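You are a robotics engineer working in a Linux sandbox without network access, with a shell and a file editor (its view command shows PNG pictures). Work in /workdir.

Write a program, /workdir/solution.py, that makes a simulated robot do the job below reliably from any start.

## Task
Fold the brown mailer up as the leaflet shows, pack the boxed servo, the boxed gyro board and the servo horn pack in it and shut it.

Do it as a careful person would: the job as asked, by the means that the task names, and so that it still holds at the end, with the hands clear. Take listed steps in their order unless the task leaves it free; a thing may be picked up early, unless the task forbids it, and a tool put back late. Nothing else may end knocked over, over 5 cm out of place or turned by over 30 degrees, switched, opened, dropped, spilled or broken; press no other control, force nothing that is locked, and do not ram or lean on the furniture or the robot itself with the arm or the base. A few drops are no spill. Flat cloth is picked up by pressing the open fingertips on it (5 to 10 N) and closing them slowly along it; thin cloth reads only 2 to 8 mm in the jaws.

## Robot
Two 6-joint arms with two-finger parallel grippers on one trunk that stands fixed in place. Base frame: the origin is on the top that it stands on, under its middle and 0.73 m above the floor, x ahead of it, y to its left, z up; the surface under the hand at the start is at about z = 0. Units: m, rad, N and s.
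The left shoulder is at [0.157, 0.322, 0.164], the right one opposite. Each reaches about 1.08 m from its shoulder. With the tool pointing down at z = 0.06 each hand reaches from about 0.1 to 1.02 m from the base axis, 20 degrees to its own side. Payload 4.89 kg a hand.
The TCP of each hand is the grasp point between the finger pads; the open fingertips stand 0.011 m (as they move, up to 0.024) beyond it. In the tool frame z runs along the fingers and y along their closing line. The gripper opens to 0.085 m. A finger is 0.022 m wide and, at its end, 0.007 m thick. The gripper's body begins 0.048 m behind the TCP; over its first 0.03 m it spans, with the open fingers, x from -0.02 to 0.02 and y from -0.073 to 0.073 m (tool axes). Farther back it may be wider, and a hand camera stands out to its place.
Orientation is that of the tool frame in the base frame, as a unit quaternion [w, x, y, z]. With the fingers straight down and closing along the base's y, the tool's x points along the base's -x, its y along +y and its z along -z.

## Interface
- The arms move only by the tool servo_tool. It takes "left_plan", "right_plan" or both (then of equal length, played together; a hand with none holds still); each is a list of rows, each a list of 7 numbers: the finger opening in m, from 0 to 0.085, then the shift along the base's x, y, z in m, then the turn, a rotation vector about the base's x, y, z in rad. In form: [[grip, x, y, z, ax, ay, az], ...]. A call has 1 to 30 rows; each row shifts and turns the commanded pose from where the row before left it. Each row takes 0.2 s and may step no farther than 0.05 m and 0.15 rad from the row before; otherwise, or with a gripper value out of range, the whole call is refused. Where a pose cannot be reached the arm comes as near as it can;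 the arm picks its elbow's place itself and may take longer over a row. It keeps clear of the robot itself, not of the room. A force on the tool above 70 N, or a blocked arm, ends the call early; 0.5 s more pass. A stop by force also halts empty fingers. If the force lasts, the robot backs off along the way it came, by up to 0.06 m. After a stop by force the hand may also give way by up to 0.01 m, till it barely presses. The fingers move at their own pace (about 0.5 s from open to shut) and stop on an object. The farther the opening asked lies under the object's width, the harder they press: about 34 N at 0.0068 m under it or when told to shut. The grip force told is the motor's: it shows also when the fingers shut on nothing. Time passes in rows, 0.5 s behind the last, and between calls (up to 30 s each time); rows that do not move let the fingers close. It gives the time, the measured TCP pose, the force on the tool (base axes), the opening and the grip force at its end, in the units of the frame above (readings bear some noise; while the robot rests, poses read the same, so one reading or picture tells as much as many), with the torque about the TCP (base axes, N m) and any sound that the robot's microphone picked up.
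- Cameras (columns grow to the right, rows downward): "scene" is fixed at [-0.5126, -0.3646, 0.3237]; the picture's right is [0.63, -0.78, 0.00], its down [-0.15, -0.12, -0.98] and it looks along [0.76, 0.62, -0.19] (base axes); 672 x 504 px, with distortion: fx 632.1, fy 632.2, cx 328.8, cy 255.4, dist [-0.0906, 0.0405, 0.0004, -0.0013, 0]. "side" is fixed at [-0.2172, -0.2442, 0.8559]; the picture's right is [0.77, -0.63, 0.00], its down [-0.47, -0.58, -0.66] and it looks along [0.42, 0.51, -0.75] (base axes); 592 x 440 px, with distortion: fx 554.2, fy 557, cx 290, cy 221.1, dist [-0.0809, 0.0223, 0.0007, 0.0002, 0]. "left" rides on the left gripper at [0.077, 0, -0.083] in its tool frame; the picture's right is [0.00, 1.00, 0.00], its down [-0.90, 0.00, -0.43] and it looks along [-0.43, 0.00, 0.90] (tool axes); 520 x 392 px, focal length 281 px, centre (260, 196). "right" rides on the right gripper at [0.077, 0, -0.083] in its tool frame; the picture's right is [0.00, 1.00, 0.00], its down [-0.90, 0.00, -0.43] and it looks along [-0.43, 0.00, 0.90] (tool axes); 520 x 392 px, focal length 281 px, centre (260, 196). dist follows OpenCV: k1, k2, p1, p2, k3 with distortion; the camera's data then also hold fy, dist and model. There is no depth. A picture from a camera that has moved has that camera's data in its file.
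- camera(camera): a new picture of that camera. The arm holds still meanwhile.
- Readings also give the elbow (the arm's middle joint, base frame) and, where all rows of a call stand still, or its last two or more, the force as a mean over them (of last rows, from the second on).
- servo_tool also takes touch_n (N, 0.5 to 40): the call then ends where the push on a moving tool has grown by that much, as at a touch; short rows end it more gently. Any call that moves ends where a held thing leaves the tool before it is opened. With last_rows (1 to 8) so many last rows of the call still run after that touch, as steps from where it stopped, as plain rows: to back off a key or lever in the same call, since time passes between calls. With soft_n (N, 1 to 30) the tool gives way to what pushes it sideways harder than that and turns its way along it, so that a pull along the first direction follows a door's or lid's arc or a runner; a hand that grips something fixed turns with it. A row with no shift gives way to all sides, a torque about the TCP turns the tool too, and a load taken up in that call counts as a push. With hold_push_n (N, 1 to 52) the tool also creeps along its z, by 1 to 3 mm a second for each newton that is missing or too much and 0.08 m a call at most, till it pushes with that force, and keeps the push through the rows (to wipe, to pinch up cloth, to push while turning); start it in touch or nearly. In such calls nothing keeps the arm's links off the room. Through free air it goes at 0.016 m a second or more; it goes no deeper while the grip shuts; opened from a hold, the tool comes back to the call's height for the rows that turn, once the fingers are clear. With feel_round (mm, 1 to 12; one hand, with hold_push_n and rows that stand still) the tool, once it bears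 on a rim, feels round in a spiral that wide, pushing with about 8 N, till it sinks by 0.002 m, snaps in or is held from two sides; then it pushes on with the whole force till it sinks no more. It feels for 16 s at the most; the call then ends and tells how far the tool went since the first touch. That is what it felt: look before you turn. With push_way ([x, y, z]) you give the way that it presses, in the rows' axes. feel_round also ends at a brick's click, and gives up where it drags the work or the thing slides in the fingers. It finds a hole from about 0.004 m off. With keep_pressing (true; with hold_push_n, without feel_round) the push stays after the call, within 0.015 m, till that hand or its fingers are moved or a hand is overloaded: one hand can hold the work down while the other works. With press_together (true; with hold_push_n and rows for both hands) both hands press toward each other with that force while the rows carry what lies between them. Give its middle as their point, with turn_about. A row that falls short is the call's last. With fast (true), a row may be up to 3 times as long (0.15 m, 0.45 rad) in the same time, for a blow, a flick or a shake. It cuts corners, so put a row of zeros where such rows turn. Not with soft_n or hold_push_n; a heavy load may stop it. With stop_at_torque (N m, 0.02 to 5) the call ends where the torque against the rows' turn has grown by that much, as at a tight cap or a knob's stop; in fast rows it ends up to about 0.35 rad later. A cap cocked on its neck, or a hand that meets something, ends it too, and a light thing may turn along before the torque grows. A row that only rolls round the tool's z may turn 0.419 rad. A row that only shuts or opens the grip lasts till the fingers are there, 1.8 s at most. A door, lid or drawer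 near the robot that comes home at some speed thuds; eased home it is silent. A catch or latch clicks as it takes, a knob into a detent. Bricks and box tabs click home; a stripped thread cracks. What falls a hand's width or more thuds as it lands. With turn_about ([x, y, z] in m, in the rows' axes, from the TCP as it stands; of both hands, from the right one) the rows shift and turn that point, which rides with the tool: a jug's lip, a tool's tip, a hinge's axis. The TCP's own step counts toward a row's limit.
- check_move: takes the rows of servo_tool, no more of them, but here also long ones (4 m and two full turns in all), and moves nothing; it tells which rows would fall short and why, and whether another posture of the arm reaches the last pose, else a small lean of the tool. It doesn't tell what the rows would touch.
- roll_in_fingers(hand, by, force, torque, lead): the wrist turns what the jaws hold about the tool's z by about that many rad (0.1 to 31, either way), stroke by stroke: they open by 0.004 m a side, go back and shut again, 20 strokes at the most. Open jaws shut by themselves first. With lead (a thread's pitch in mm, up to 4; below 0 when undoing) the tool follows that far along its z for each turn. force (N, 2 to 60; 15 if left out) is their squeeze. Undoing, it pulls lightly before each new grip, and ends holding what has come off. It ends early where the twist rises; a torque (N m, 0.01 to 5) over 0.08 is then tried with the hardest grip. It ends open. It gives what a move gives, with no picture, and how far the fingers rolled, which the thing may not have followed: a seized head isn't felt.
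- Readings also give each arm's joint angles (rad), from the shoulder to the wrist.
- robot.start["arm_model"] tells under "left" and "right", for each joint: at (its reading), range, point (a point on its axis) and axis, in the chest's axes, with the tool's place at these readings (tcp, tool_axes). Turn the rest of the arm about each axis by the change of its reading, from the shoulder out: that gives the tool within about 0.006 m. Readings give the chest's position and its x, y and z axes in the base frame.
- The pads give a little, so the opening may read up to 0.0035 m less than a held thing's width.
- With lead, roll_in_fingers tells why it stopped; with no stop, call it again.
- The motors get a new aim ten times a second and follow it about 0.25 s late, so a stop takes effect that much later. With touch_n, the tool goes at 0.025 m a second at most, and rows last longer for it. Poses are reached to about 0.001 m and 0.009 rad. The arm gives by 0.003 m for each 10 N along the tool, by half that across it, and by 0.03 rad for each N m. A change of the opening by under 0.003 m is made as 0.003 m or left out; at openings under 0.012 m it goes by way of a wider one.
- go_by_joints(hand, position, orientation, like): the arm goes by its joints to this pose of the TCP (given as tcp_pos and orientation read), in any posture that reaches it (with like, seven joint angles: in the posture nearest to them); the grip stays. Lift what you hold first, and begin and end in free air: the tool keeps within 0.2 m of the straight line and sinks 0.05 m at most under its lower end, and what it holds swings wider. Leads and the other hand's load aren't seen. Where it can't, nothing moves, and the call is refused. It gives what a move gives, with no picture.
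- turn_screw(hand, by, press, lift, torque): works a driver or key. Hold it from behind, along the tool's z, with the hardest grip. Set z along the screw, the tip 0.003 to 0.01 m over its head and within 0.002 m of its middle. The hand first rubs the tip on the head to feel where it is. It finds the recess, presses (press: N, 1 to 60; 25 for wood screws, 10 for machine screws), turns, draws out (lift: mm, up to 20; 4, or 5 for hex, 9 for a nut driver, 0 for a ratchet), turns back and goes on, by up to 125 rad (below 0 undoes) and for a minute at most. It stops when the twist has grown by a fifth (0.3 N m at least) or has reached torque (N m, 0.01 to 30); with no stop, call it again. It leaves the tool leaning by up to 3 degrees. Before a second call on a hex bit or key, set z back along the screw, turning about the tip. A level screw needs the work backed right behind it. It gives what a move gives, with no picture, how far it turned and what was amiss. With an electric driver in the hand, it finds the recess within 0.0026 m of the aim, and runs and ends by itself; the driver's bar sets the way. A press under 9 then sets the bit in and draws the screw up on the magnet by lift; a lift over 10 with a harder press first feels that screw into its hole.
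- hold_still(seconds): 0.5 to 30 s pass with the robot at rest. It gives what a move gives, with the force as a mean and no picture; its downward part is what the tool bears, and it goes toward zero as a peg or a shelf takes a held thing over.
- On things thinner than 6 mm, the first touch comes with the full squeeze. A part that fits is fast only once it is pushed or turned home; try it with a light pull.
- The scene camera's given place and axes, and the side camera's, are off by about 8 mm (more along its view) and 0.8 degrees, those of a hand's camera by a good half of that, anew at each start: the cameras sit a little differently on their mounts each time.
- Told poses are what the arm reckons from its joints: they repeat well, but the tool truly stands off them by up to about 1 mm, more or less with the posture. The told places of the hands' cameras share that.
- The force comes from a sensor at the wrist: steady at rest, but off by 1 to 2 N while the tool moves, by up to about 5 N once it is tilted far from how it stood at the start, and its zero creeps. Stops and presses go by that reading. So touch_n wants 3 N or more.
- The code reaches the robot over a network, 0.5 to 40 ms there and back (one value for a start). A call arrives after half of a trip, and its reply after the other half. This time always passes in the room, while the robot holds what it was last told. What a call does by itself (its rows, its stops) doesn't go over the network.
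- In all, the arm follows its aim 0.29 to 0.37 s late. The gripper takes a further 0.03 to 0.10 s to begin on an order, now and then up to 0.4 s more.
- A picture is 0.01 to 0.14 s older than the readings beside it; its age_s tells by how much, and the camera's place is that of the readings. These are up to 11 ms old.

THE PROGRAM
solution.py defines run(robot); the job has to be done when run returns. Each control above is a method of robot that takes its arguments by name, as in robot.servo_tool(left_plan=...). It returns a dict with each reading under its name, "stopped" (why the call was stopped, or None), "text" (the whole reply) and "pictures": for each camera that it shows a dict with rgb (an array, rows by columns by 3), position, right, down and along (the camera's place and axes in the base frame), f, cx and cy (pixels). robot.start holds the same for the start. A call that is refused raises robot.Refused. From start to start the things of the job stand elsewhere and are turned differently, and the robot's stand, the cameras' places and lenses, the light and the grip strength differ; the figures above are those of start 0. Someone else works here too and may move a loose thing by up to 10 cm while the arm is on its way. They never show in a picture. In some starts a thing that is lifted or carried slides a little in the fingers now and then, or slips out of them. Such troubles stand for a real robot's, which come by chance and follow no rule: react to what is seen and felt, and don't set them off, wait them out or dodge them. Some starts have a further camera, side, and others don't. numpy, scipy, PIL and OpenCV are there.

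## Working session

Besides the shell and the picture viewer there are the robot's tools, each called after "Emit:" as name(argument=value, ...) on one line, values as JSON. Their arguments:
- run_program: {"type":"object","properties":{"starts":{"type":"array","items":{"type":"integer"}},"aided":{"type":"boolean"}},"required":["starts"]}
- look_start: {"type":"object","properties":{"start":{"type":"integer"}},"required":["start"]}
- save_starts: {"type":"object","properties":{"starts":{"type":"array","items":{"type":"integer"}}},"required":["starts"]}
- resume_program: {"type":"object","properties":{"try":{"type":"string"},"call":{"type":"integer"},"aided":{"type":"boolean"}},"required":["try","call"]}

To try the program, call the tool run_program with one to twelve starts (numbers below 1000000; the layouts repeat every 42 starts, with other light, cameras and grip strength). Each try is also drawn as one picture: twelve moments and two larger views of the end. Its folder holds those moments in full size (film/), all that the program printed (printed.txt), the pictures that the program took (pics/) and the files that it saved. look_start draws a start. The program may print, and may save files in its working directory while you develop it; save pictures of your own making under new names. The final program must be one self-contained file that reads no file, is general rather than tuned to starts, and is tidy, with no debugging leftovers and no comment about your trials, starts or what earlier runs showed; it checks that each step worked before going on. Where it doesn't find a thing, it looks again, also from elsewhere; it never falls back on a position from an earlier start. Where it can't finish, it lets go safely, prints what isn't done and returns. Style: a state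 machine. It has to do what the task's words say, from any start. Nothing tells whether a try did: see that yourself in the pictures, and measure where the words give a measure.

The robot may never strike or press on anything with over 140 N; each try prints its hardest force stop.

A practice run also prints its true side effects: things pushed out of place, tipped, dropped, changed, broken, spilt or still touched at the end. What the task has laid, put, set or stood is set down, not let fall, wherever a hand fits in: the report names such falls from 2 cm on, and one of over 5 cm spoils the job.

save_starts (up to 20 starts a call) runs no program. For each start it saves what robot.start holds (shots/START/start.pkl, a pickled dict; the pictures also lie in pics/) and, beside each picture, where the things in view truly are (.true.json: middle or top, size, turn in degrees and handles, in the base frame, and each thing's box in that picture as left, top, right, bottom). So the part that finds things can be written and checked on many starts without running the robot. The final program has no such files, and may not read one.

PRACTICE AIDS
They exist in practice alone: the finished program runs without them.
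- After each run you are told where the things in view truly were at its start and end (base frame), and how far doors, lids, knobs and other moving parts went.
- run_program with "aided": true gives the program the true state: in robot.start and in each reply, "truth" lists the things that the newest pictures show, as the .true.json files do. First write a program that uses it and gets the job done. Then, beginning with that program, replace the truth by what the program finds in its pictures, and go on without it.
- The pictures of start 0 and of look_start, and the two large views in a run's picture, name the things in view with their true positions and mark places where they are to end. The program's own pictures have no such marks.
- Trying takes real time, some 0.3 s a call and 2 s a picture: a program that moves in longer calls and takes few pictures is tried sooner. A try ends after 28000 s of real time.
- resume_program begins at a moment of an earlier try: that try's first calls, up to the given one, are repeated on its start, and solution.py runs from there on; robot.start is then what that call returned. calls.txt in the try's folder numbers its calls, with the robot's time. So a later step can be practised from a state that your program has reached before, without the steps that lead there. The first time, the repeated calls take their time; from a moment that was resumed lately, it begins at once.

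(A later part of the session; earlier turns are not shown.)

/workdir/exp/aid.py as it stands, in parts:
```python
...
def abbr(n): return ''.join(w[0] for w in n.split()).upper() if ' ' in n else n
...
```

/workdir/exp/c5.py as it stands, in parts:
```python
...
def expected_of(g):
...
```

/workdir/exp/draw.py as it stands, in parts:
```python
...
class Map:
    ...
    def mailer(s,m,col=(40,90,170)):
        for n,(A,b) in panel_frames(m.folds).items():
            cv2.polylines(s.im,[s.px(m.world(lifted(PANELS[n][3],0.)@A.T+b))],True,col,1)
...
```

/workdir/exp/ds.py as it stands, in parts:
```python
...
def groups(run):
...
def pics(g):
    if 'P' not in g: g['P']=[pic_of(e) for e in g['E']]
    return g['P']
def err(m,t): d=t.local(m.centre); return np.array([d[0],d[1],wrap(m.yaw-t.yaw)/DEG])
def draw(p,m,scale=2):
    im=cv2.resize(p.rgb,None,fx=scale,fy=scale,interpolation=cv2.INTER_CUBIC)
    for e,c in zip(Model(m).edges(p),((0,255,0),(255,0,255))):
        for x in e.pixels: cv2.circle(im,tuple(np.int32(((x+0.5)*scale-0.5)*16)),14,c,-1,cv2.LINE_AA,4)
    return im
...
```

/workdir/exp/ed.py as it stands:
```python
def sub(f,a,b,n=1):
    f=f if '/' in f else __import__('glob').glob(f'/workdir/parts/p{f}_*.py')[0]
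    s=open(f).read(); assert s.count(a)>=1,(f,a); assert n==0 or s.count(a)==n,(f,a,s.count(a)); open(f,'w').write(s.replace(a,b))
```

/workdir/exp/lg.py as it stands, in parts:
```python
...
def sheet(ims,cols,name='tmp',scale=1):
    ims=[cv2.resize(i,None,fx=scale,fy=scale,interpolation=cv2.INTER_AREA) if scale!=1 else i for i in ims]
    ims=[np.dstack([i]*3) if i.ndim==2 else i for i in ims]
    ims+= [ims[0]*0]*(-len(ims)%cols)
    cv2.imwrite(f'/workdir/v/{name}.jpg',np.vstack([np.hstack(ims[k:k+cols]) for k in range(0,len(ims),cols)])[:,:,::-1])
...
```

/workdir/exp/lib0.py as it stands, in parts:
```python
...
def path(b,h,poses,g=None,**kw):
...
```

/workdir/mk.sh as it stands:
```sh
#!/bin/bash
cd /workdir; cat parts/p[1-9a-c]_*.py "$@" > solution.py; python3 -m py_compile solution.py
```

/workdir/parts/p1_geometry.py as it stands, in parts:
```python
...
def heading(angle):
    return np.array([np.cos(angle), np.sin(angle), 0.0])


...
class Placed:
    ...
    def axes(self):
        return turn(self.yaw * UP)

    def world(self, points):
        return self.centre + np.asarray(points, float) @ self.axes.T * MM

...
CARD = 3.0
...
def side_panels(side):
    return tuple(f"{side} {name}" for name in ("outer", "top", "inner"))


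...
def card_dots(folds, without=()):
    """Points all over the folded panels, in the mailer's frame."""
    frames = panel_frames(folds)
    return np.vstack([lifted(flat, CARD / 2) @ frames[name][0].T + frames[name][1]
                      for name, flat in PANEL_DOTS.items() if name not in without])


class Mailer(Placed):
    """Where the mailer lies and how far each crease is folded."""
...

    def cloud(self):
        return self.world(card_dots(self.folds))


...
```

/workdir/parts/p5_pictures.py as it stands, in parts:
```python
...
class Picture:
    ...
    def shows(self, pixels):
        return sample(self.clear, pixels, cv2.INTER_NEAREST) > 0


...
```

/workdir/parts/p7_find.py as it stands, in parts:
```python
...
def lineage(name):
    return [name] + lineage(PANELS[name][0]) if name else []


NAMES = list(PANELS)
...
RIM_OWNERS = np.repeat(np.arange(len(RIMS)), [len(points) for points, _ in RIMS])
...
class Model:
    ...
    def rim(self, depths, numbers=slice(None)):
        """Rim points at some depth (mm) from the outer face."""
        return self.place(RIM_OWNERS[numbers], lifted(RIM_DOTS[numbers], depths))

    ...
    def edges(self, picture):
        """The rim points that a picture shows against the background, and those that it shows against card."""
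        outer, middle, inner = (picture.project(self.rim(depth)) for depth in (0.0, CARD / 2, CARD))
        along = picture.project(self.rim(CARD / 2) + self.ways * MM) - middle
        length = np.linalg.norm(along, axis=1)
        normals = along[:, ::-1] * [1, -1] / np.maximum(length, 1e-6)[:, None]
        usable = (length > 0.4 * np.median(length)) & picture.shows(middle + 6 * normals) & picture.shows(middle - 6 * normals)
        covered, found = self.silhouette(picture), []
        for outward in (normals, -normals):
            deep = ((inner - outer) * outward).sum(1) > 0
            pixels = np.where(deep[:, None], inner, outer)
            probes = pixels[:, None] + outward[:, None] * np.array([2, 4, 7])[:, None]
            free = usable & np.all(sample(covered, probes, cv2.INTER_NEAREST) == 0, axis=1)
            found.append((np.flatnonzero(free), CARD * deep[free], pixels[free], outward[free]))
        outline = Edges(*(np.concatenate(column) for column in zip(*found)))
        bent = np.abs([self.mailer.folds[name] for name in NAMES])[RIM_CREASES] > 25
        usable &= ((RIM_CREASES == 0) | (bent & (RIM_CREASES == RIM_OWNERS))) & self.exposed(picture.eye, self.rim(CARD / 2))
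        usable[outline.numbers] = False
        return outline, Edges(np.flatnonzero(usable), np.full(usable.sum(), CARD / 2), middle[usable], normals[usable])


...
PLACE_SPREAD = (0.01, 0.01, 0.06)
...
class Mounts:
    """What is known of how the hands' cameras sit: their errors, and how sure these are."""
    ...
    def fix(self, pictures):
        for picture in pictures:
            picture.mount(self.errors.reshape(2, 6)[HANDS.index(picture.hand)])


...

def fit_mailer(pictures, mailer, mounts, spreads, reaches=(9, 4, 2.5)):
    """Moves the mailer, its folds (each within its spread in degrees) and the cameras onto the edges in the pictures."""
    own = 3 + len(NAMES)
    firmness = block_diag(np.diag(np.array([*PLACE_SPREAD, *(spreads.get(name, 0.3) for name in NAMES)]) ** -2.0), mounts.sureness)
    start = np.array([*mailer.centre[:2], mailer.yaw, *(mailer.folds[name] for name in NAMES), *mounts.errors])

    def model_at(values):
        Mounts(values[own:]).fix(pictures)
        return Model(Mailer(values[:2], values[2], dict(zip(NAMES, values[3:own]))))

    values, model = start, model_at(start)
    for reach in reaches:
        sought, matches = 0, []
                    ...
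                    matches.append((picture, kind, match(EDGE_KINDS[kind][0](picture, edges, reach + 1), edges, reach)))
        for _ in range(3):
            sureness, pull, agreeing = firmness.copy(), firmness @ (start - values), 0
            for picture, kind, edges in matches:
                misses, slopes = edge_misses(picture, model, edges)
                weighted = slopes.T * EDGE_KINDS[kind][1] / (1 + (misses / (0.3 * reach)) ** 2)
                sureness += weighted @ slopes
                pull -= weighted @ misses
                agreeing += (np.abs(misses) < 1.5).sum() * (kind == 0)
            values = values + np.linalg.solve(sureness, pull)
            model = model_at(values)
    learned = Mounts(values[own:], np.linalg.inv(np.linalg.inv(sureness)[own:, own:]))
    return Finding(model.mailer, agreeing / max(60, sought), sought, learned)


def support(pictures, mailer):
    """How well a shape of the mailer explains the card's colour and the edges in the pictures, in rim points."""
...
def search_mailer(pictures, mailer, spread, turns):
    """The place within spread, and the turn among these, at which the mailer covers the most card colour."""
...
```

```bash
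cd /workdir; OMP_NUM_THREADS=1 python3 exp/lg.py 053_start23 300 420 | cut -c1-200; OMP_NUM_THREADS=1 python3 exp/lg.py 053_start23 309 400 pics all
```

```text
304 ('right_back', 'left') look (0.241,0.083,210.0) back=84 front=90 LBE=93 LFE=93 lid=1 RBE=90 RFE=94
311 ('roll_side', 'left') glance (0.241,0.083,210.0) back=80 front=90 LFE=93 lid=1 RBE=90 RFE=94
347 ('roll_side', 'left') look (0.241,0.083,210.0) back=81 front=90 LFE=90 LI=67 lid=0 RBE=90 RFE=94
349 ('roll_side', 'left') glance (0.241,0.083,210.0) front=90 LBE=90 LFE=90 LI=67 LO=51 LT=43 RBE=90 RFE=94
383 ('roll_side', 'left') look (0.241,0.083,210.0) back=74 front=90 LBE=97 LFE=102 lid=0 RBE=90 RFE=93
385 ('roll_side', 'left') glance (0.241,0.083,210.0) front=90 LBE=97 LFE=102 LI=74 LO=20 LT=104 RBE=90 RFE=93
402 ('roll_side', 'left') look (0.241,0.083,210.0) back=74 front=90 LBE=94 LFE=94 lid=0 RBE=90 RFE=93
409 ('lift_side', 'right') glance (0.241,0.083,210.0) back=74 front=85 LBE=94 LFE=94 LI=40 LO=26 lid=0 RBE=90 RFE=93
416 ('lift_side', 'right') glance (0.319,0.120,225.0) back=73 front=85 LBE=94 LFE=94 LI=40 LO=26 LT=64 lid=0 RFE=93
```

View /workdir/v/tmp.jpg

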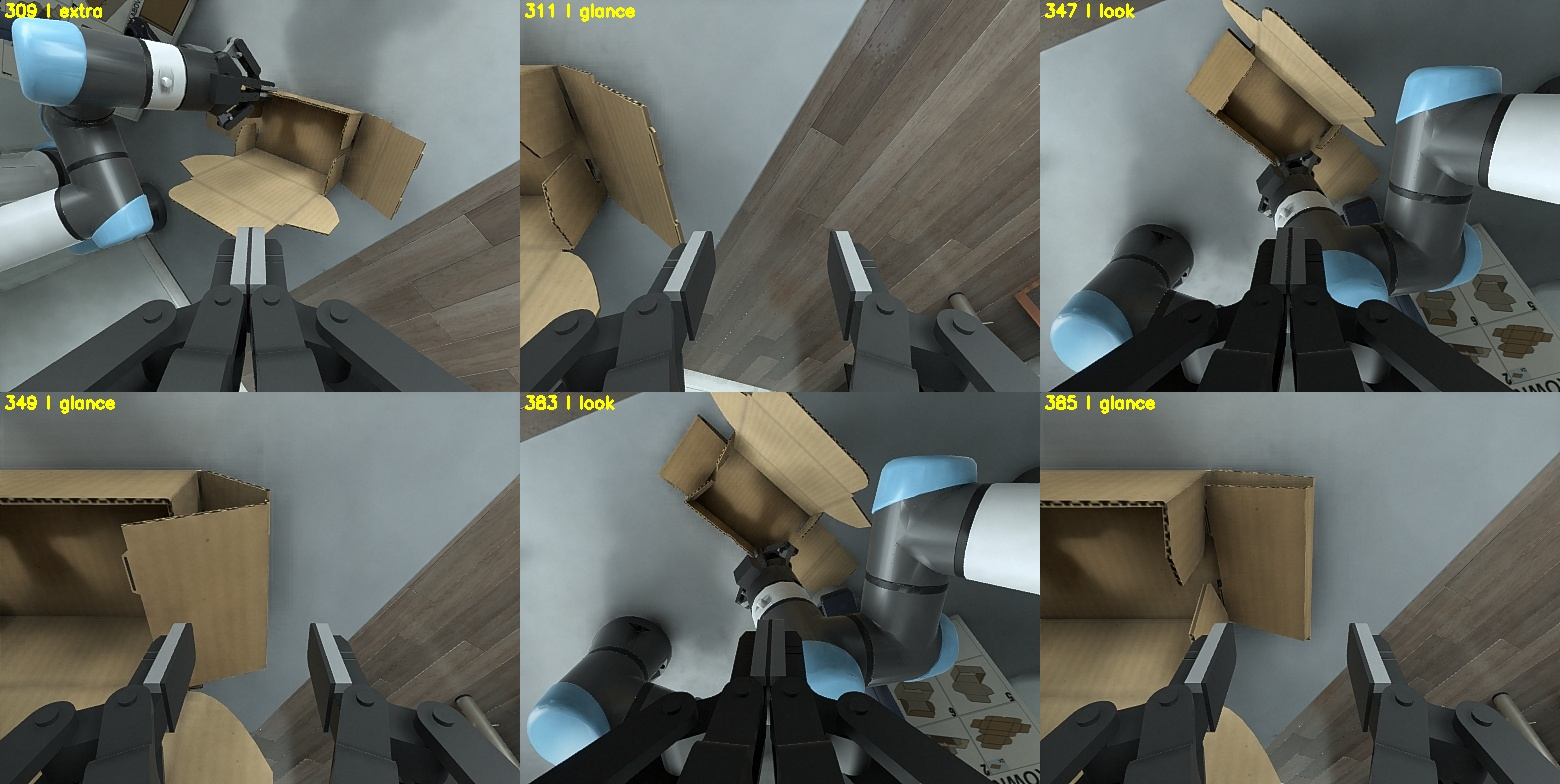

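```bash
cd /workdir; cat exp/ed.py; python3 - <<'EOF'
import sys; sys.path.insert(0,'exp')
from ed import sub
sub('1','''    def cloud(self):
        return self.world(card_dots(self.folds))
''','''    def bent(self, folds):
        return Mailer(self.centre, self.yaw, self.folds | folds)

    def cloud(self):
        return self.world(card_dots(self.folds))
''')
sub('7','''(np.abs(misses) < 1.5).sum()''','''(np.abs(misses) < 0.6 * reach).sum()''')
sub('7','''def fit_mailer(pictures, mailer, mounts, spreads, reaches=(9, 4, 2.5)):
    """Moves the mailer, its folds (each within its spread in degrees) and the cameras onto the edges in the pictures."""
    own = 3 + len(NAMES)
    firmness = block_diag(np.diag(np.array([*PLACE_SPREAD, *(spreads.get(name, 0.3) for name in NAMES)]) ** -2.0), mounts.sureness)
''','''def fold_spread(folds, name):
    """By how many degrees a fold may be off: what lies on the table or is rolled shut hardly moves."""
    if name.endswith(("outer", "top", "inner")) and folds[name.split()[0] + " top"] > 75:
        return 1.5
    return 4.0 if any(abs(folds[member]) > 10 for member in lineage(name)) else 0.3


def fit_mailer(pictures, mailer, mounts, reaches=(9, 4, 2.5)):
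    """Moves the mailer, its folds and the cameras onto the edges in the pictures."""
    own = 3 + len(NAMES)
    spreads = np.array([*PLACE_SPREAD, *(fold_spread(mailer.folds, name) for name in NAMES)])
    firmness = block_diag(np.diag(spreads ** -2.0), mounts.sureness)
''')
open('parts/p7_find.py','a').write('''

SPRUNG_ROLL = (43.0, 67.0)
CLEARLY_BETTER = 15.0


def fold_choices(name):
    """The shapes that a fold may have come to; a side wall may be straight, or sprung open from a roll."""
    if name.endswith("outer"):
        shapes = [(outer, *rest) for outer in range(0, 91, 5) for rest in ((0.0, 0.0), SPRUNG_ROLL)] + [(90, 90, 90)]
        return [dict(zip(side_panels(name.split()[0]), map(float, shape))) for shape in shapes]
    return [] if name.endswith(("base", "top", "inner")) else [{name: float(angle)} for angle in range(-20, 121, 4)]


def measure_mailer(pictures, guesses, mounts, doubtful):
    """The best fit from the guesses, in which other angles of the doubtful folds are taken if they fit clearly better."""
    def fitted(mailer):
        finding = fit_mailer(pictures, mailer, mounts)
        return support(pictures, finding.mailer), finding

    score, best = max(map(fitted, guesses), key=lambda pair: pair[0])
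    for name in filter(fold_choices, doubtful):
        best.mounts.fix(pictures)
        guess = max((best.mailer.bent(folds) for folds in fold_choices(name)), key=lambda mailer: support(pictures, mailer))
        if max(abs(guess.folds[panel] - best.mailer.folds[panel]) for panel in NAMES) > 5:
            rival_score, rival = fitted(guess)
            if rival_score > score + CLEARLY_BETTER:
                score, best = rival_score, rival
    best.mounts.fix(pictures)
    return best
''')
EOF
./mk.sh; cat > exp/c7.py <<'EOF'
from c5 import *
run=sys.argv[1]; mode=sys.argv[2]; rng=np.random.default_rng(0)
G=groups(run); M=Mounts(); folds={}
for g in G:
    t0=time.time(); P=pics(g); T=g['true']
    if g['tag']=='survey':
        F=fit_mailer(P,Mailer(T.centre+[.004,-.004,0],T.yaw+0.03),M); M=F.mounts
    elif g['tag']=='look':
        b=g['E'][0]['belief']; ex=expected_of(g); m=Mailer(b[0],b[1],folds|ex); M.fix(P); guesses=[m]
        if g['state'][0]=='place_blank': guesses=[search_mailer(P,m,0.06,range(-28,29,4))]
        doubt=[n for n in NAMES if n in ex or (n=='back' and m.folds[n]>20)]
        if g['state'][0]=='roll_side': doubt=[g['state'][1]+' outer']
        if mode=='fail' and ex:      # the belief is wrong: the fold is thought to be as before
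            n=[n for n in ex][0]; old={k:folds.get(k,0.) for k in ex}
            if g['state'][0]=='roll_side': old={k:old[k] for k in side_panels(g['state'][1])}
            guesses=[m.bent(old)]
        if mode=='moved':
            m=Mailer(m.centre+rng.uniform(0.03,0.1)*heading(rng.uniform(0,7)),m.yaw+rng.uniform(-.4,.4),m.folds)
            a0=fit_mailer(P,m,M).agreement; guesses=[m,search_mailer(P,m,0.12,range(-30,31,6))]; print(f'{a0:.2f}',end=' ')
        F=measure_mailer(P,guesses,M,doubt)
        folds=m.folds|{n:F.mailer.folds[n] for n in NAMES if ex and (n in ex or n in('front','back','lid'))}
        if F.agreement>0.85: M=F.mounts
    else: continue
    bad=' '.join(f'{abbr(k)}={v:.0f}({folds.get(k,0):.0f})' for k,v in sorted(g['seen'].items()) if abs(v-folds.get(k,0))>3 and (g['tag']=='look' and (k in ex or k in('front','back','lid'))))
    if g['state'][0] not in('place_blank','pack') or mode=='moved': print(g['n'],' '.join(g['state'])[:20].ljust(20),len(P),np.round(err(F.mailer,T),1),f'{F.agreement:.2f}',F.count,bad,f'{time.time()-t0:.1f}s')
EOF
export OMP_NUM_THREADS=1; (python3 exp/c7.py 053_start0 run > /tmp/a.txt 2>&1 &  python3 exp/c7.py 053_start6 run > /tmp/b.txt 2>&1; wait); python3 exp/c7.py 053_start23 run; cat /tmp/a.txt /tmp/b.txt
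```

```text
def sub(f,a,b,n=1):
    f=f if '/' in f else __import__('glob').glob(f'/workdir/parts/p{f}_*.py')[0]
    s=open(f).read(); assert s.count(a)>=1,(f,a); assert n==0 or s.count(a)==n,(f,a,s.count(a)); open(f,'w').write(s.replace(a,b))
5 search               12 [-0.1  1.9  0.3] 0.97 1814  1.8s
50 raise_front          3 [ 0.6  0.4 -0.1] 0.95 834  3.8s
60 raise_back           1 [ 1.9  0.3 -0. ] 0.96 295  0.9s
80 raise_back           1 [ 1.2 -1.2 -0. ] 0.96 284  0.9s
120 raise_back           3 [ 1.6 -0.1  0.1] 0.68 750  3.0s
135 raise_back           3 [1.1 0.4 0.1] 0.77 842  3.1s
151 press_back           3 [ 1.3  1.  -0.1] 0.69 873 back=85(81) LBE=-9(-6) lid=1(7) 4.4s
182 fold_ear left back   3 [-1.8 -0.7 -0.2] 0.91 583 LBE=93(98) 3.4s
196 fold_ear left front  3 [-1.4 -0.9 -0.1] 0.94 596  3.1s
227 fold_ear right back  3 [ 0.4  0.7 -0.2] 0.78 762 RBE=90(96) 2.5s
242 fold_ear right front 3 [-0.   0.7 -0.3] 0.80 762  3.1s
290 lift_side left       3 [ 0.1 -0.6 -0. ] 0.98 737  3.4s
304 right_back left      3 [ 0.2 -0.7 -0. ] 0.82 648  2.2s
347 roll_side left       1 [-0.1 -1.8 -0.3] 0.69 484 back=81(93) front=90(93) 0.8s
383 roll_side left       1 [ 5.5 -1.7 -0.2] 0.63 433 back=74(93) front=90(93) LBE=97(90) LFE=102(90) 0.9s
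402 roll_side left       1 [ 3.5 -1.7 -0.1] 0.60 441 back=74(93) front=90(93) LBE=94(90) LFE=94(90) 0.8s
432 lift_side right      3 [ 1.   3.  -0.3] 0.79 1133 lid=-0(3) 3.3s
474 roll_side right      1 [ 3.3 -0.8 -0.1] 0.68 486 back=81(92) front=90(93) RI=72(67) 0.7s
6 search               12 [-0.5 -0.1  0.2] 0.97 1575  1.9s
137 raise_front          3 [ 0.2  0.  -0. ] 0.87 645 RFE=-1(-4) 3.8s
174 raise_back           3 [-0.9 -0.6  0.1] 0.93 704  3.6s
207 raise_back           3 [-1.5 -0.8 -0.1] 0.64 855  2.9s
239 press_back           3 [-1.  -0.9 -0. ] 0.94 831  3.8s
259 fold_ear left back   3 [-1.  -0.4  0.1] 0.73 779 LBE=92(96) 2.2s
272 fold_ear left front  3 [-0.1 -0.4  0.2] 0.91 829 LFE=92(96) 2.7s
302 fold_ear right back  3 [-0.9  0.1 -0.1] 0.86 911 back=74(69) lid=-0(7) 3.0s
317 fold_ear right front 3 [-1.1 -0.7 -0.1] 0.96 954 back=75(71) lid=-0(5) 3.0s
334 lift_side right      3 [-1.7 -0.5 -0.1] 0.95 926  2.8s
347 right_back right     3 [-1.7 -0.4  0.1] 0.86 664  2.4s
375 roll_side right      1 [-6.1  0.   0.7] 0.84 219 RI=97(90) RT=83(90) 0.8s
405 lift_side left       3 [-0.7 -1.2 -0.4] 0.96 771  3.6s
431 roll_side left       1 [-0.9  0.5 -0.2] 0.97 477  0.5s
525 fold_wing right      3 [-1.4 -0.5  0.2] 0.96 810  3.6s
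555 fold_wing left       3 [-0.1 -0.7  0.1] 0.99 757  3.6s
585 bend_flap            3 [-0.8 -1.1 -0.4] 0.96 725  2.9s
610 shut_lid             3 [-0.9 -0.8  0. ] 0.99 839 lid=92(87) 4.1s
6 search               12 [ 0.2 -0.   0.3] 0.98 1655  2.2s
197 raise_front          3 [0.8 0.6 0.2] 0.87 675  3.8s
234 raise_back           3 [-1.6  0.7  0.1] 0.74 703  3.4s
252 raise_back           3 [-1.2  0.8 -0.1] 0.91 754  3.1s
268 press_back           3 [-0.5  1.  -0. ] 0.69 924 back=85(90) 4.3s
296 fold_ear right back  3 [1.  0.3 0.2] 0.97 704 RBE=90(95) 3.5s
312 fold_ear right front 3 [0.4 0.1 0.1] 0.94 732  2.6s
340 fold_ear left back   3 [-1.3 -0.3 -0.1] 0.93 899 LBE=93(97) 3.2s
355 fold_ear left front  3 [-1.  -0.3 -0.1] 0.92 896  3.4s
380 lift_side right      3 [-0.6  0.6  0.2] 0.97 880  3.5s
394 right_back right     3 [-1.2  0.6  0.2] 0.73 792  1.6s
416 roll_side right      1 [-5.8  0.6  0.2] 0.93 346 RI=94(90) RT=86(90) 0.7s
445 lift_side left       3 [-0.1 -0.4 -0. ] 0.91 719  3.9s
470 roll_side left       1 [-0.2  0.2  0.1] 0.93 321  0.6s
544 fold_wing right      3 [-0.1  0.2  0.1] 0.98 860  2.9s
566 fold_wing left       3 [-0.4 -1.1  0.4] 0.94 737  2.7s
597 bend_flap            3 [-0.3  0.6  0.2] 0.89 768  3.1s
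614 shut_lid             3 [ 0.1 -0.4  0.1] 0.98 842 lid=92(88) 4.9s
```

```bash
cd /workdir; python3 - <<'EOF'
import sys; sys.path.insert(0,'exp')
from ed import sub
sub('7','''    return 4.0 if any(abs(folds[member]) > 10 for member in lineage(name)) else 0.3
''','''    if abs(folds[name]) > 5:
        return 4.0
    return 1.0 if any(folds[member] > 10 for member in lineage(name)) else 0.3
''')
sub('7','''[{name: float(angle)} for angle in range(-20, 121, 4)]''','''[{name: angle} for angle in np.arange(-20.0, 121, 2.5 if name in ("back", "lid") else 5)]''')
sub('7','''for panel in NAMES) > 5:''','''for panel in NAMES) > 2.5:''')
sub('7','reaches=(9, 4, 2.5)','reaches=(14, 8, 4, 2.5)')
sub('exp/c7.py',"n in('front','back','lid'))}","n in('front','back'))}")
sub('exp/c7.py',"ex=expected_of(g);","ex=expected_of(g); ex.pop('lid') if g['state'][0]=='raise_back' else 0;")
sub('exp/c7.py',"F.count,bad,","F.count,bad,f\"B+L {T.folds['back']+T.folds['lid']:.0f}({F.mailer.folds['back']+F.mailer.folds['lid']:.0f})\" if g['state'][0]=='shut_lid' else '',")
EOF
./mk.sh; export OMP_NUM_THREADS=1; (python3 exp/c7.py 053_start0 run > /tmp/a.txt 2>&1 &  python3 exp/c7.py 053_start6 run > /tmp/b.txt 2>&1; wait); python3 exp/c7.py 053_start23 run; cat /tmp/a.txt /tmp/b.txt
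```

```text
5 search               12 [-0.1  1.9  0.3] 0.97 1814   1.0s
50 raise_front          3 [ 0.6  0.3 -0. ] 0.95 835   1.5s
60 raise_back           1 [ 1.8  0.3 -0. ] 0.96 295   0.4s
80 raise_back           1 [ 1.2 -1.1 -0. ] 0.96 283   0.4s
120 raise_back           3 [ 1.1 -0.1  0.1] 0.81 754   1.3s
135 raise_back           3 [1.  0.5 0.1] 0.84 879   0.9s
151 press_back           3 [ 1.1  0.6 -0.1] 0.86 735   1.7s
182 fold_ear left back   3 [-1.8 -0.7 -0.2] 0.91 586 LBE=93(98)  1.7s
196 fold_ear left front  3 [-1.4 -1.  -0.1] 0.94 596   1.2s
227 fold_ear right back  3 [ 0.4  0.5 -0.2] 0.79 765 RBE=90(96)  1.2s
242 fold_ear right front 3 [ 0.1  0.7 -0.2] 0.77 765   1.2s
290 lift_side left       3 [-0.  -0.6 -0. ] 0.97 734   1.4s
304 right_back left      3 [ 0.1 -0.6  0. ] 0.82 640 back=81(84)  0.9s
347 roll_side left       1 [14.8 -2.7 -0.6] 0.68 433 back=81(92) front=90(94)  0.3s
383 roll_side left       1 [ 5.5 -2.3 -0.4] 0.64 433 back=74(92) front=90(93) LBE=97(90) LFE=102(90)  0.3s
402 roll_side left       1 [11.8 -2.5 -0.6] 0.53 405 back=74(92) front=90(93) LBE=94(90) LFE=94(90)  0.3s
432 lift_side right      3 [-0.1  2.9 -0.3] 0.76 1107   1.5s
474 roll_side right      1 [-5.5 -1.2 -0.2] 0.65 475 back=81(91) front=90(94) RI=72(68)  0.3s
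6 search               12 [-0.5 -0.   0.2] 0.97 1574   2.2s
137 raise_front          3 [0.2 0.  0. ] 0.87 644   3.7s
174 raise_back           3 [-0.8 -0.6  0.1] 0.92 715   2.4s
207 raise_back           3 [-1.  -0.3  0. ] 0.87 719   1.9s
239 press_back           3 [-1.  -0.7  0. ] 0.90 811   2.0s
259 fold_ear left back   3 [-0.6 -0.2  0.2] 0.83 882 LBE=92(96)  2.0s
272 fold_ear left front  3 [ 0.  -0.1  0.4] 0.91 904 LFE=92(96)  2.2s
302 fold_ear right back  3 [-0.7 -0.3  0.1] 0.92 738   2.0s
317 fold_ear right front 3 [-1.1 -0.6 -0. ] 0.96 828   1.9s
334 lift_side right      3 [-1.8  0.2 -0.1] 0.95 959   2.0s
347 right_back right     3 [-1.7 -0.3  0. ] 0.80 660   1.3s
375 roll_side right      1 [-6.   0.1  0. ] 0.85 195 RI=97(90) RT=83(90)  0.3s
405 lift_side left       3 [-0.9 -1.1 -0.4] 0.95 731   1.7s
431 roll_side left       1 [-0.9  0.3 -0.2] 0.98 476   0.3s
525 fold_wing right      3 [-0.8 -0.3  0.2] 0.97 739   1.6s
555 fold_wing left       3 [-0.3 -0.5  0. ] 0.99 716   1.8s
585 bend_flap            3 [-0.8 -1.1 -0.4] 0.95 744   1.7s
610 shut_lid             3 [-0.9 -0.8  0. ] 0.99 862 lid=92(87) B+L 182(178) 2.2s
6 search               12 [ 0.2 -0.   0.3] 0.98 1652   2.4s
197 raise_front          3 [0.8 0.6 0.2] 0.87 675   3.6s
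234 raise_back           3 [-1.   0.8  0.2] 0.87 705   2.1s
252 raise_back           3 [-1.3  0.8 -0.1] 0.91 742   1.1s
268 press_back           3 [-0.5  1.2  0.1] 0.91 689   1.9s
296 fold_ear right back  3 [ 1.2  3.4 -0.2] 0.80 909 RBE=90(96)  2.0s
312 fold_ear right front 3 [0.5 0.3 0.1] 0.96 728   2.1s
340 fold_ear left back   3 [-1.3 -0.1 -0.1] 0.92 893 LBE=93(97)  1.8s
355 fold_ear left front  3 [-1.1 -0.1 -0.1] 0.91 896   1.7s
380 lift_side right      3 [-0.5  0.8  0.3] 0.97 855   1.9s
394 right_back right     3 [-1.   0.6  0.2] 0.92 678   1.2s
416 roll_side right      1 [-6.2  1.2  0.2] 0.88 490 RI=94(90) RT=86(90)  0.5s
445 lift_side left       3 [-0.1 -0.1  0.1] 0.91 705   2.1s
470 roll_side left       1 [-0.2  0.4  0. ] 0.93 327   0.3s
544 fold_wing right      3 [-0.1  0.2  0.1] 0.98 863   1.5s
566 fold_wing left       3 [-0.5 -1.3  0.4] 0.88 845   1.5s
597 bend_flap            3 [-0.3  0.5  0.2] 0.88 775   1.5s
614 shut_lid             3 [ 0.1 -0.4  0.1] 0.98 859 lid=92(88) B+L 182(178) 2.3s
```

```bash
cd /workdir; cat >> exp/c7.py <<'EOF'
    if str(g['n']) in sys.argv[3:]:
        print({abbr(k):round(v) for k,v in F.mailer.folds.items() if abs(v)>1},{abbr(k):round(v) for k,v in T.folds.items() if abs(v)>1})
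        sheet([draw(p,F.mailer,2) for p in P]+[draw(P[0],T,2)],2); break
EOF
export OMP_NUM_THREADS=1; python3 exp/c7.py 053_start6 run 296 | tail -2
```

```text
296 fold_ear right back  3 [ 1.2  3.4 -0.2] 0.80 909 RBE=90(96)  1.2s
{'front': 88, 'back': 76, 'LFE': -10, 'LBE': -4, 'RFE': -10, 'RBE': 96} {'front': 90, 'back': 75, 'flap': 1, 'LFE': -9, 'LBE': -8, 'RFE': -9, 'RBE': 90}
```

View /workdir/v/tmp.jpg

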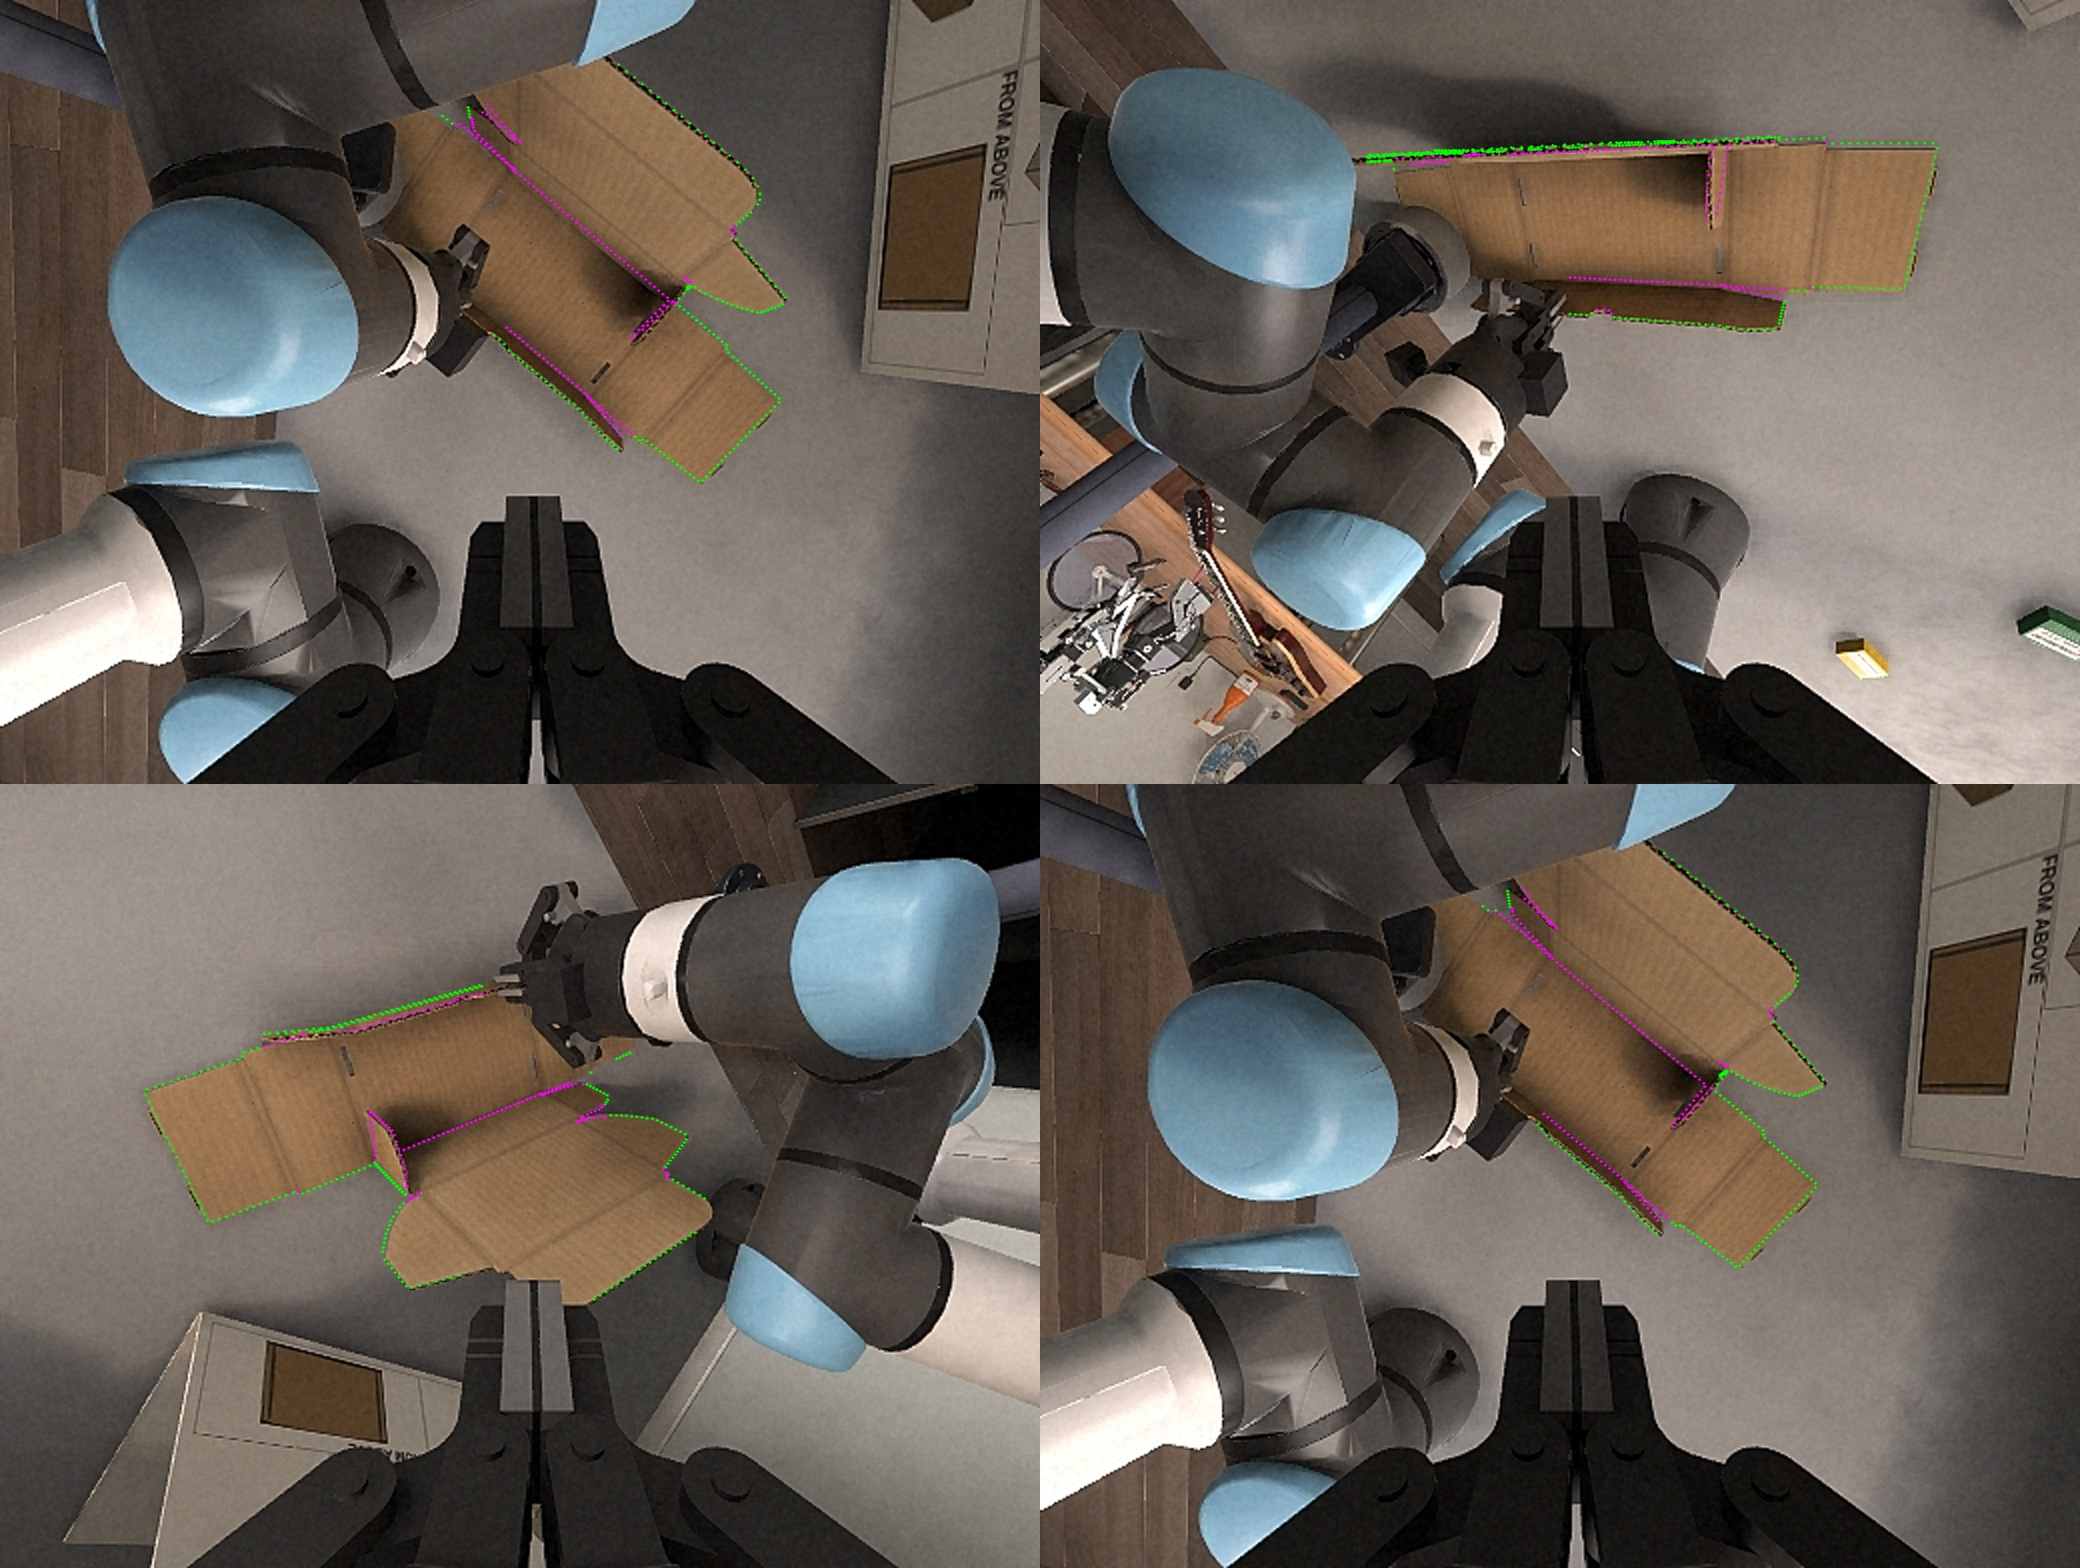

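```bash
cd /workdir; python3 - <<'EOF'
import sys; sys.path.insert(0,'exp')
from ed import sub
sub('7','''        usable = (length > 0.4 * np.median(length)) & picture.shows(middle + 6 * normals) & picture.shows(middle - 6 * normals)
''','''        rays = self.rim(CARD / 2) - picture.eye
        facing = np.abs((rays * self.axes[RIM_OWNERS, :, 2]).sum(1)) > 0.14 * np.linalg.norm(rays, axis=1)
        usable = facing & (length > 0.4 * np.median(length)) & picture.shows(middle + 6 * normals) & picture.shows(middle - 6 * normals)
''')
EOF
./mk.sh; export OMP_NUM_THREADS=1; (python3 exp/c7.py 053_start0 run > /tmp/a.txt 2>&1 &  python3 exp/c7.py 053_start6 run > /tmp/b.txt 2>&1; wait); python3 exp/c7.py 053_start23 run | head -13; cat /tmp/a.txt /tmp/b.txt | grep -v roll_side
```

```text
5 search               12 [-0.1  1.9  0.3] 0.97 1814   1.0s
50 raise_front          3 [ 0.6  0.4 -0.1] 0.98 768   2.0s
60 raise_back           1 [ 2.   0.2 -0. ] 0.95 296   0.5s
80 raise_back           1 [ 1.1 -1.2 -0. ] 0.95 284   0.5s
120 raise_back           3 [ 1.1 -0.1  0.1] 0.82 690   1.4s
135 raise_back           3 [1.  0.4 0.1] 0.81 596   1.4s
151 press_back           3 [ 1.1  0.5 -0. ] 0.84 537   3.0s
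182 fold_ear left back   3 [-1.8 -0.6 -0.2] 0.90 458 LBE=93(97)  2.6s
196 fold_ear left front  3 [-1.4 -0.9 -0.1] 0.94 480   2.4s
227 fold_ear right back  3 [ 0.4  0.6 -0.2] 0.77 666 RBE=90(97)  2.3s
242 fold_ear right front 3 [ 0.   0.7 -0.3] 0.76 680   2.2s
290 lift_side left       3 [ 0.1 -0.6 -0. ] 0.97 523   2.2s
304 right_back left      3 [-0.4 -0.6 -0.1] 0.82 595 back=81(84)  1.1s
6 search               12 [-0.5 -0.   0.2] 0.97 1574   1.1s
137 raise_front          3 [ 0.2  0.  -0. ] 0.87 645   1.7s
174 raise_back           3 [-0.9 -0.4  0.2] 0.91 630   1.3s
207 raise_back           3 [-1.  -0.   0.1] 0.82 537   1.3s
239 press_back           3 [-1.1 -0.3  0.1] 0.90 566   2.5s
259 fold_ear left back   3 [-0.7 -0.3  0.1] 0.83 606 LBE=92(96)  2.0s
272 fold_ear left front  3 [-0.3 -0.4  0.2] 0.89 633 LFE=92(95)  1.8s
302 fold_ear right back  3 [-0.5 -0.5  0.2] 0.94 575   1.6s
317 fold_ear right front 3 [-1.  -0.8  0. ] 0.95 599   2.0s
334 lift_side right      3 [-1.8 -0.4 -0.2] 0.95 559   1.9s
347 right_back right     3 [-1.5 -0.6  0.1] 0.87 623   1.3s
405 lift_side left       3 [-0.7 -1.3 -0.5] 0.95 589   2.3s
525 fold_wing right      3 [-0.8 -0.4  0.1] 0.96 522   2.0s
555 fold_wing left       3 [-0.4 -0.9 -0. ] 1.00 465   1.9s
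585 bend_flap            3 [-0.9 -1.1 -0.5] 0.97 496   2.0s
610 shut_lid             3 [-0.9 -0.9  0.1] 0.99 671 lid=92(87) B+L 182(178) 2.9s
6 search               12 [ 0.2 -0.   0.3] 0.98 1652   0.9s
197 raise_front          3 [0.8 0.6 0.2] 0.87 675   1.6s
234 raise_back           3 [-1.1  0.8  0.1] 0.90 635   1.3s
252 raise_back           3 [-1.3  0.7 -0.2] 0.89 553   1.3s
268 press_back           3 [-0.8  1.  -0. ] 0.92 512   2.4s
296 fold_ear right back  3 [1.1 0.6 0.2] 0.96 467 RBE=90(96)  1.6s
312 fold_ear right front 3 [0.5 0.1 0.1] 0.95 660   1.7s
340 fold_ear left back   3 [-1.4 -0.1 -0.1] 0.90 655 LBE=93(97)  1.8s
355 fold_ear left front  3 [-1.2 -0.1 -0. ] 0.90 681   2.1s
380 lift_side right      3 [-0.5  0.8  0.3] 0.96 654   2.0s
394 right_back right     3 [-0.9  0.5  0.3] 0.95 574   1.4s
445 lift_side left       3 [-0.2 -0.4 -0. ] 0.91 560   2.2s
544 fold_wing right      3 [-0.1  0.2  0.1] 0.97 559   2.0s
566 fold_wing left       3 [-0.5 -1.5  0.4] 0.96 485   1.8s
597 bend_flap            3 [-0.4  0.6  0.2] 0.90 554   2.0s
614 shut_lid             3 [ 0.  -0.4  0. ] 0.99 658 lid=92(88) B+L 182(178) 3.1s
```

```bash
cd /workdir; export OMP_NUM_THREADS=1; (python3 exp/c7.py 053_start0 fail > /tmp/a.txt 2>&1 &  python3 exp/c7.py 053_start6 moved > /tmp/b.txt 2>&1; wait);  cat /tmp/a.txt /tmp/b.txt
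```

```text
6 search               12 [-0.5 -0.   0.2] 0.97 1574   1.4s
137 raise_front          3 [0.2 0.1 0. ] 0.90 640   2.6s
174 raise_back           3 [-0.8 -0.5  0.2] 0.94 623   1.6s
207 raise_back           3 [-1.2 -1.3 -0.3] 0.68 607   1.8s
239 press_back           3 [-1.1 -0.5  0.1] 0.91 568   3.2s
259 fold_ear left back   3 [-0.5 -0.6  0.1] 0.87 612   2.6s
272 fold_ear left front  3 [-0.  -0.5  0.2] 0.89 637   2.8s
302 fold_ear right back  3 [-0.5 -0.6  0.2] 0.94 581   2.3s
317 fold_ear right front 3 [-0.9 -0.9  0. ] 0.95 600   2.7s
334 lift_side right      3 [-1.8 -0.5 -0.2] 0.96 558   2.6s
347 right_back right     3 [-1.4 -0.6  0.1] 0.87 618   1.7s
375 roll_side right      1 [-6.5  1.1  0.6] 0.88 105 RI=97(90) RT=83(90)  0.5s
405 lift_side left       3 [-0.6 -1.4 -0.5] 0.95 580   2.9s
431 roll_side left       1 [1.3 1.  0.1] 0.99 123 LI=91(67)  0.5s
525 fold_wing right      3 [-0.8 -0.7  0.1] 0.98 534   2.6s
555 fold_wing left       3 [-0.4 -1.   0. ] 0.99 475   2.7s
585 bend_flap            3 [-0.3 -0.9 -0.4] 0.84 445 flap=38(0)  2.5s
610 shut_lid             3 [-0.8  0.6  0.1] 0.95 643 flap=88(1) lid=92(137) B+L 182(230) 4.2s
6 search               12 [ 0.2 -0.   0.3] 0.98 1652   1.5s
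0.05 77 place_blank          1 [1.4 2.3 0.3] 0.92 228   0.4s
0.06 89 place_blank          1 [2.4 0.8 0.1] 0.92 228   0.4s
0.05 100 place_blank          1 [2.1 0.8 0.2] 0.90 215   0.4s
0.03 111 place_blank          1 [2.4 0.6 0.3] 0.93 183   0.4s
0.03 120 place_blank          1 [0.3 1.1 0.3] 0.92 143   0.4s
0.04 132 place_blank          1 [ 2.4 -1.   0.2] 0.90 162   0.4s
0.12 144 place_blank          1 [ 2.  -0.8  0.1] 0.92 164   0.4s
0.89 156 place_blank          1 [ 0.7 -1.   0.1] 0.91 195   0.4s
0.03 165 place_blank          1 [0.6 1.8 0.1] 0.86 221   0.4s
0.12 176 place_blank          1 [ 0.7  0.7 -0. ] 0.83 222   0.4s
0.03 197 raise_front          3 [0.7 0.7 0.2] 0.87 676   3.1s
0.04 234 raise_back           3 [-1.   0.8  0.2] 0.90 636   2.8s
0.08 252 raise_back           3 [-1.4  0.7 -0.2] 0.89 554   3.2s
0.09 268 press_back           3 [-0.7  1.   0. ] 0.91 511   4.0s
0.29 296 fold_ear right back  3 [1.1 0.3 0.2] 0.96 467 RBE=90(96)  4.0s
0.05 312 fold_ear right front 3 [0.5 0.1 0.1] 0.95 663   3.9s
0.23 340 fold_ear left back   3 [-1.3 -0.1 -0. ] 0.90 655 LBE=93(97)  3.8s
0.06 355 fold_ear left front  3 [-1.2 -0.1 -0.1] 0.90 682   3.6s
0.14 380 lift_side right      3 [-0.5  0.7  0.3] 0.96 654   3.6s
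0.13 394 right_back right     3 [-0.9  0.5  0.2] 0.95 575   3.2s
0.07 416 roll_side right      1 [-7.2 -4.1 -1. ] 0.55 139 front=90(94) RI=94(90) RT=86(90)  1.1s
0.12 445 lift_side left       3 [-0.3 -0.4  0. ] 0.91 558   4.6s
0.36 470 roll_side left       1 [-0.4  0.9 -0.1] 1.00 115   1.2s
0.08 492 pack servo horn pack 1 [0.  1.  0.2] 0.98 113   1.4s
0.27 510 pack boxed gyro boar 1 [0.4 1.1 0.1] 1.00 102   1.5s
0.05 528 pack boxed servo     1 [0.7 2.7 0. ] 1.00 144   1.4s
0.06 544 fold_wing right      3 [-0.2  0.2  0. ] 0.97 558   4.5s
0.10 566 fold_wing left       3 [-0.4 -1.6  0.5] 0.96 481   4.8s
0.29 597 bend_flap            3 [-0.4  0.6  0.1] 0.91 552   4.5s
0.07 614 shut_lid             3 [ 0.  -0.4 -0. ] 0.99 657 lid=92(88) B+L 182(179) 6.2s
```

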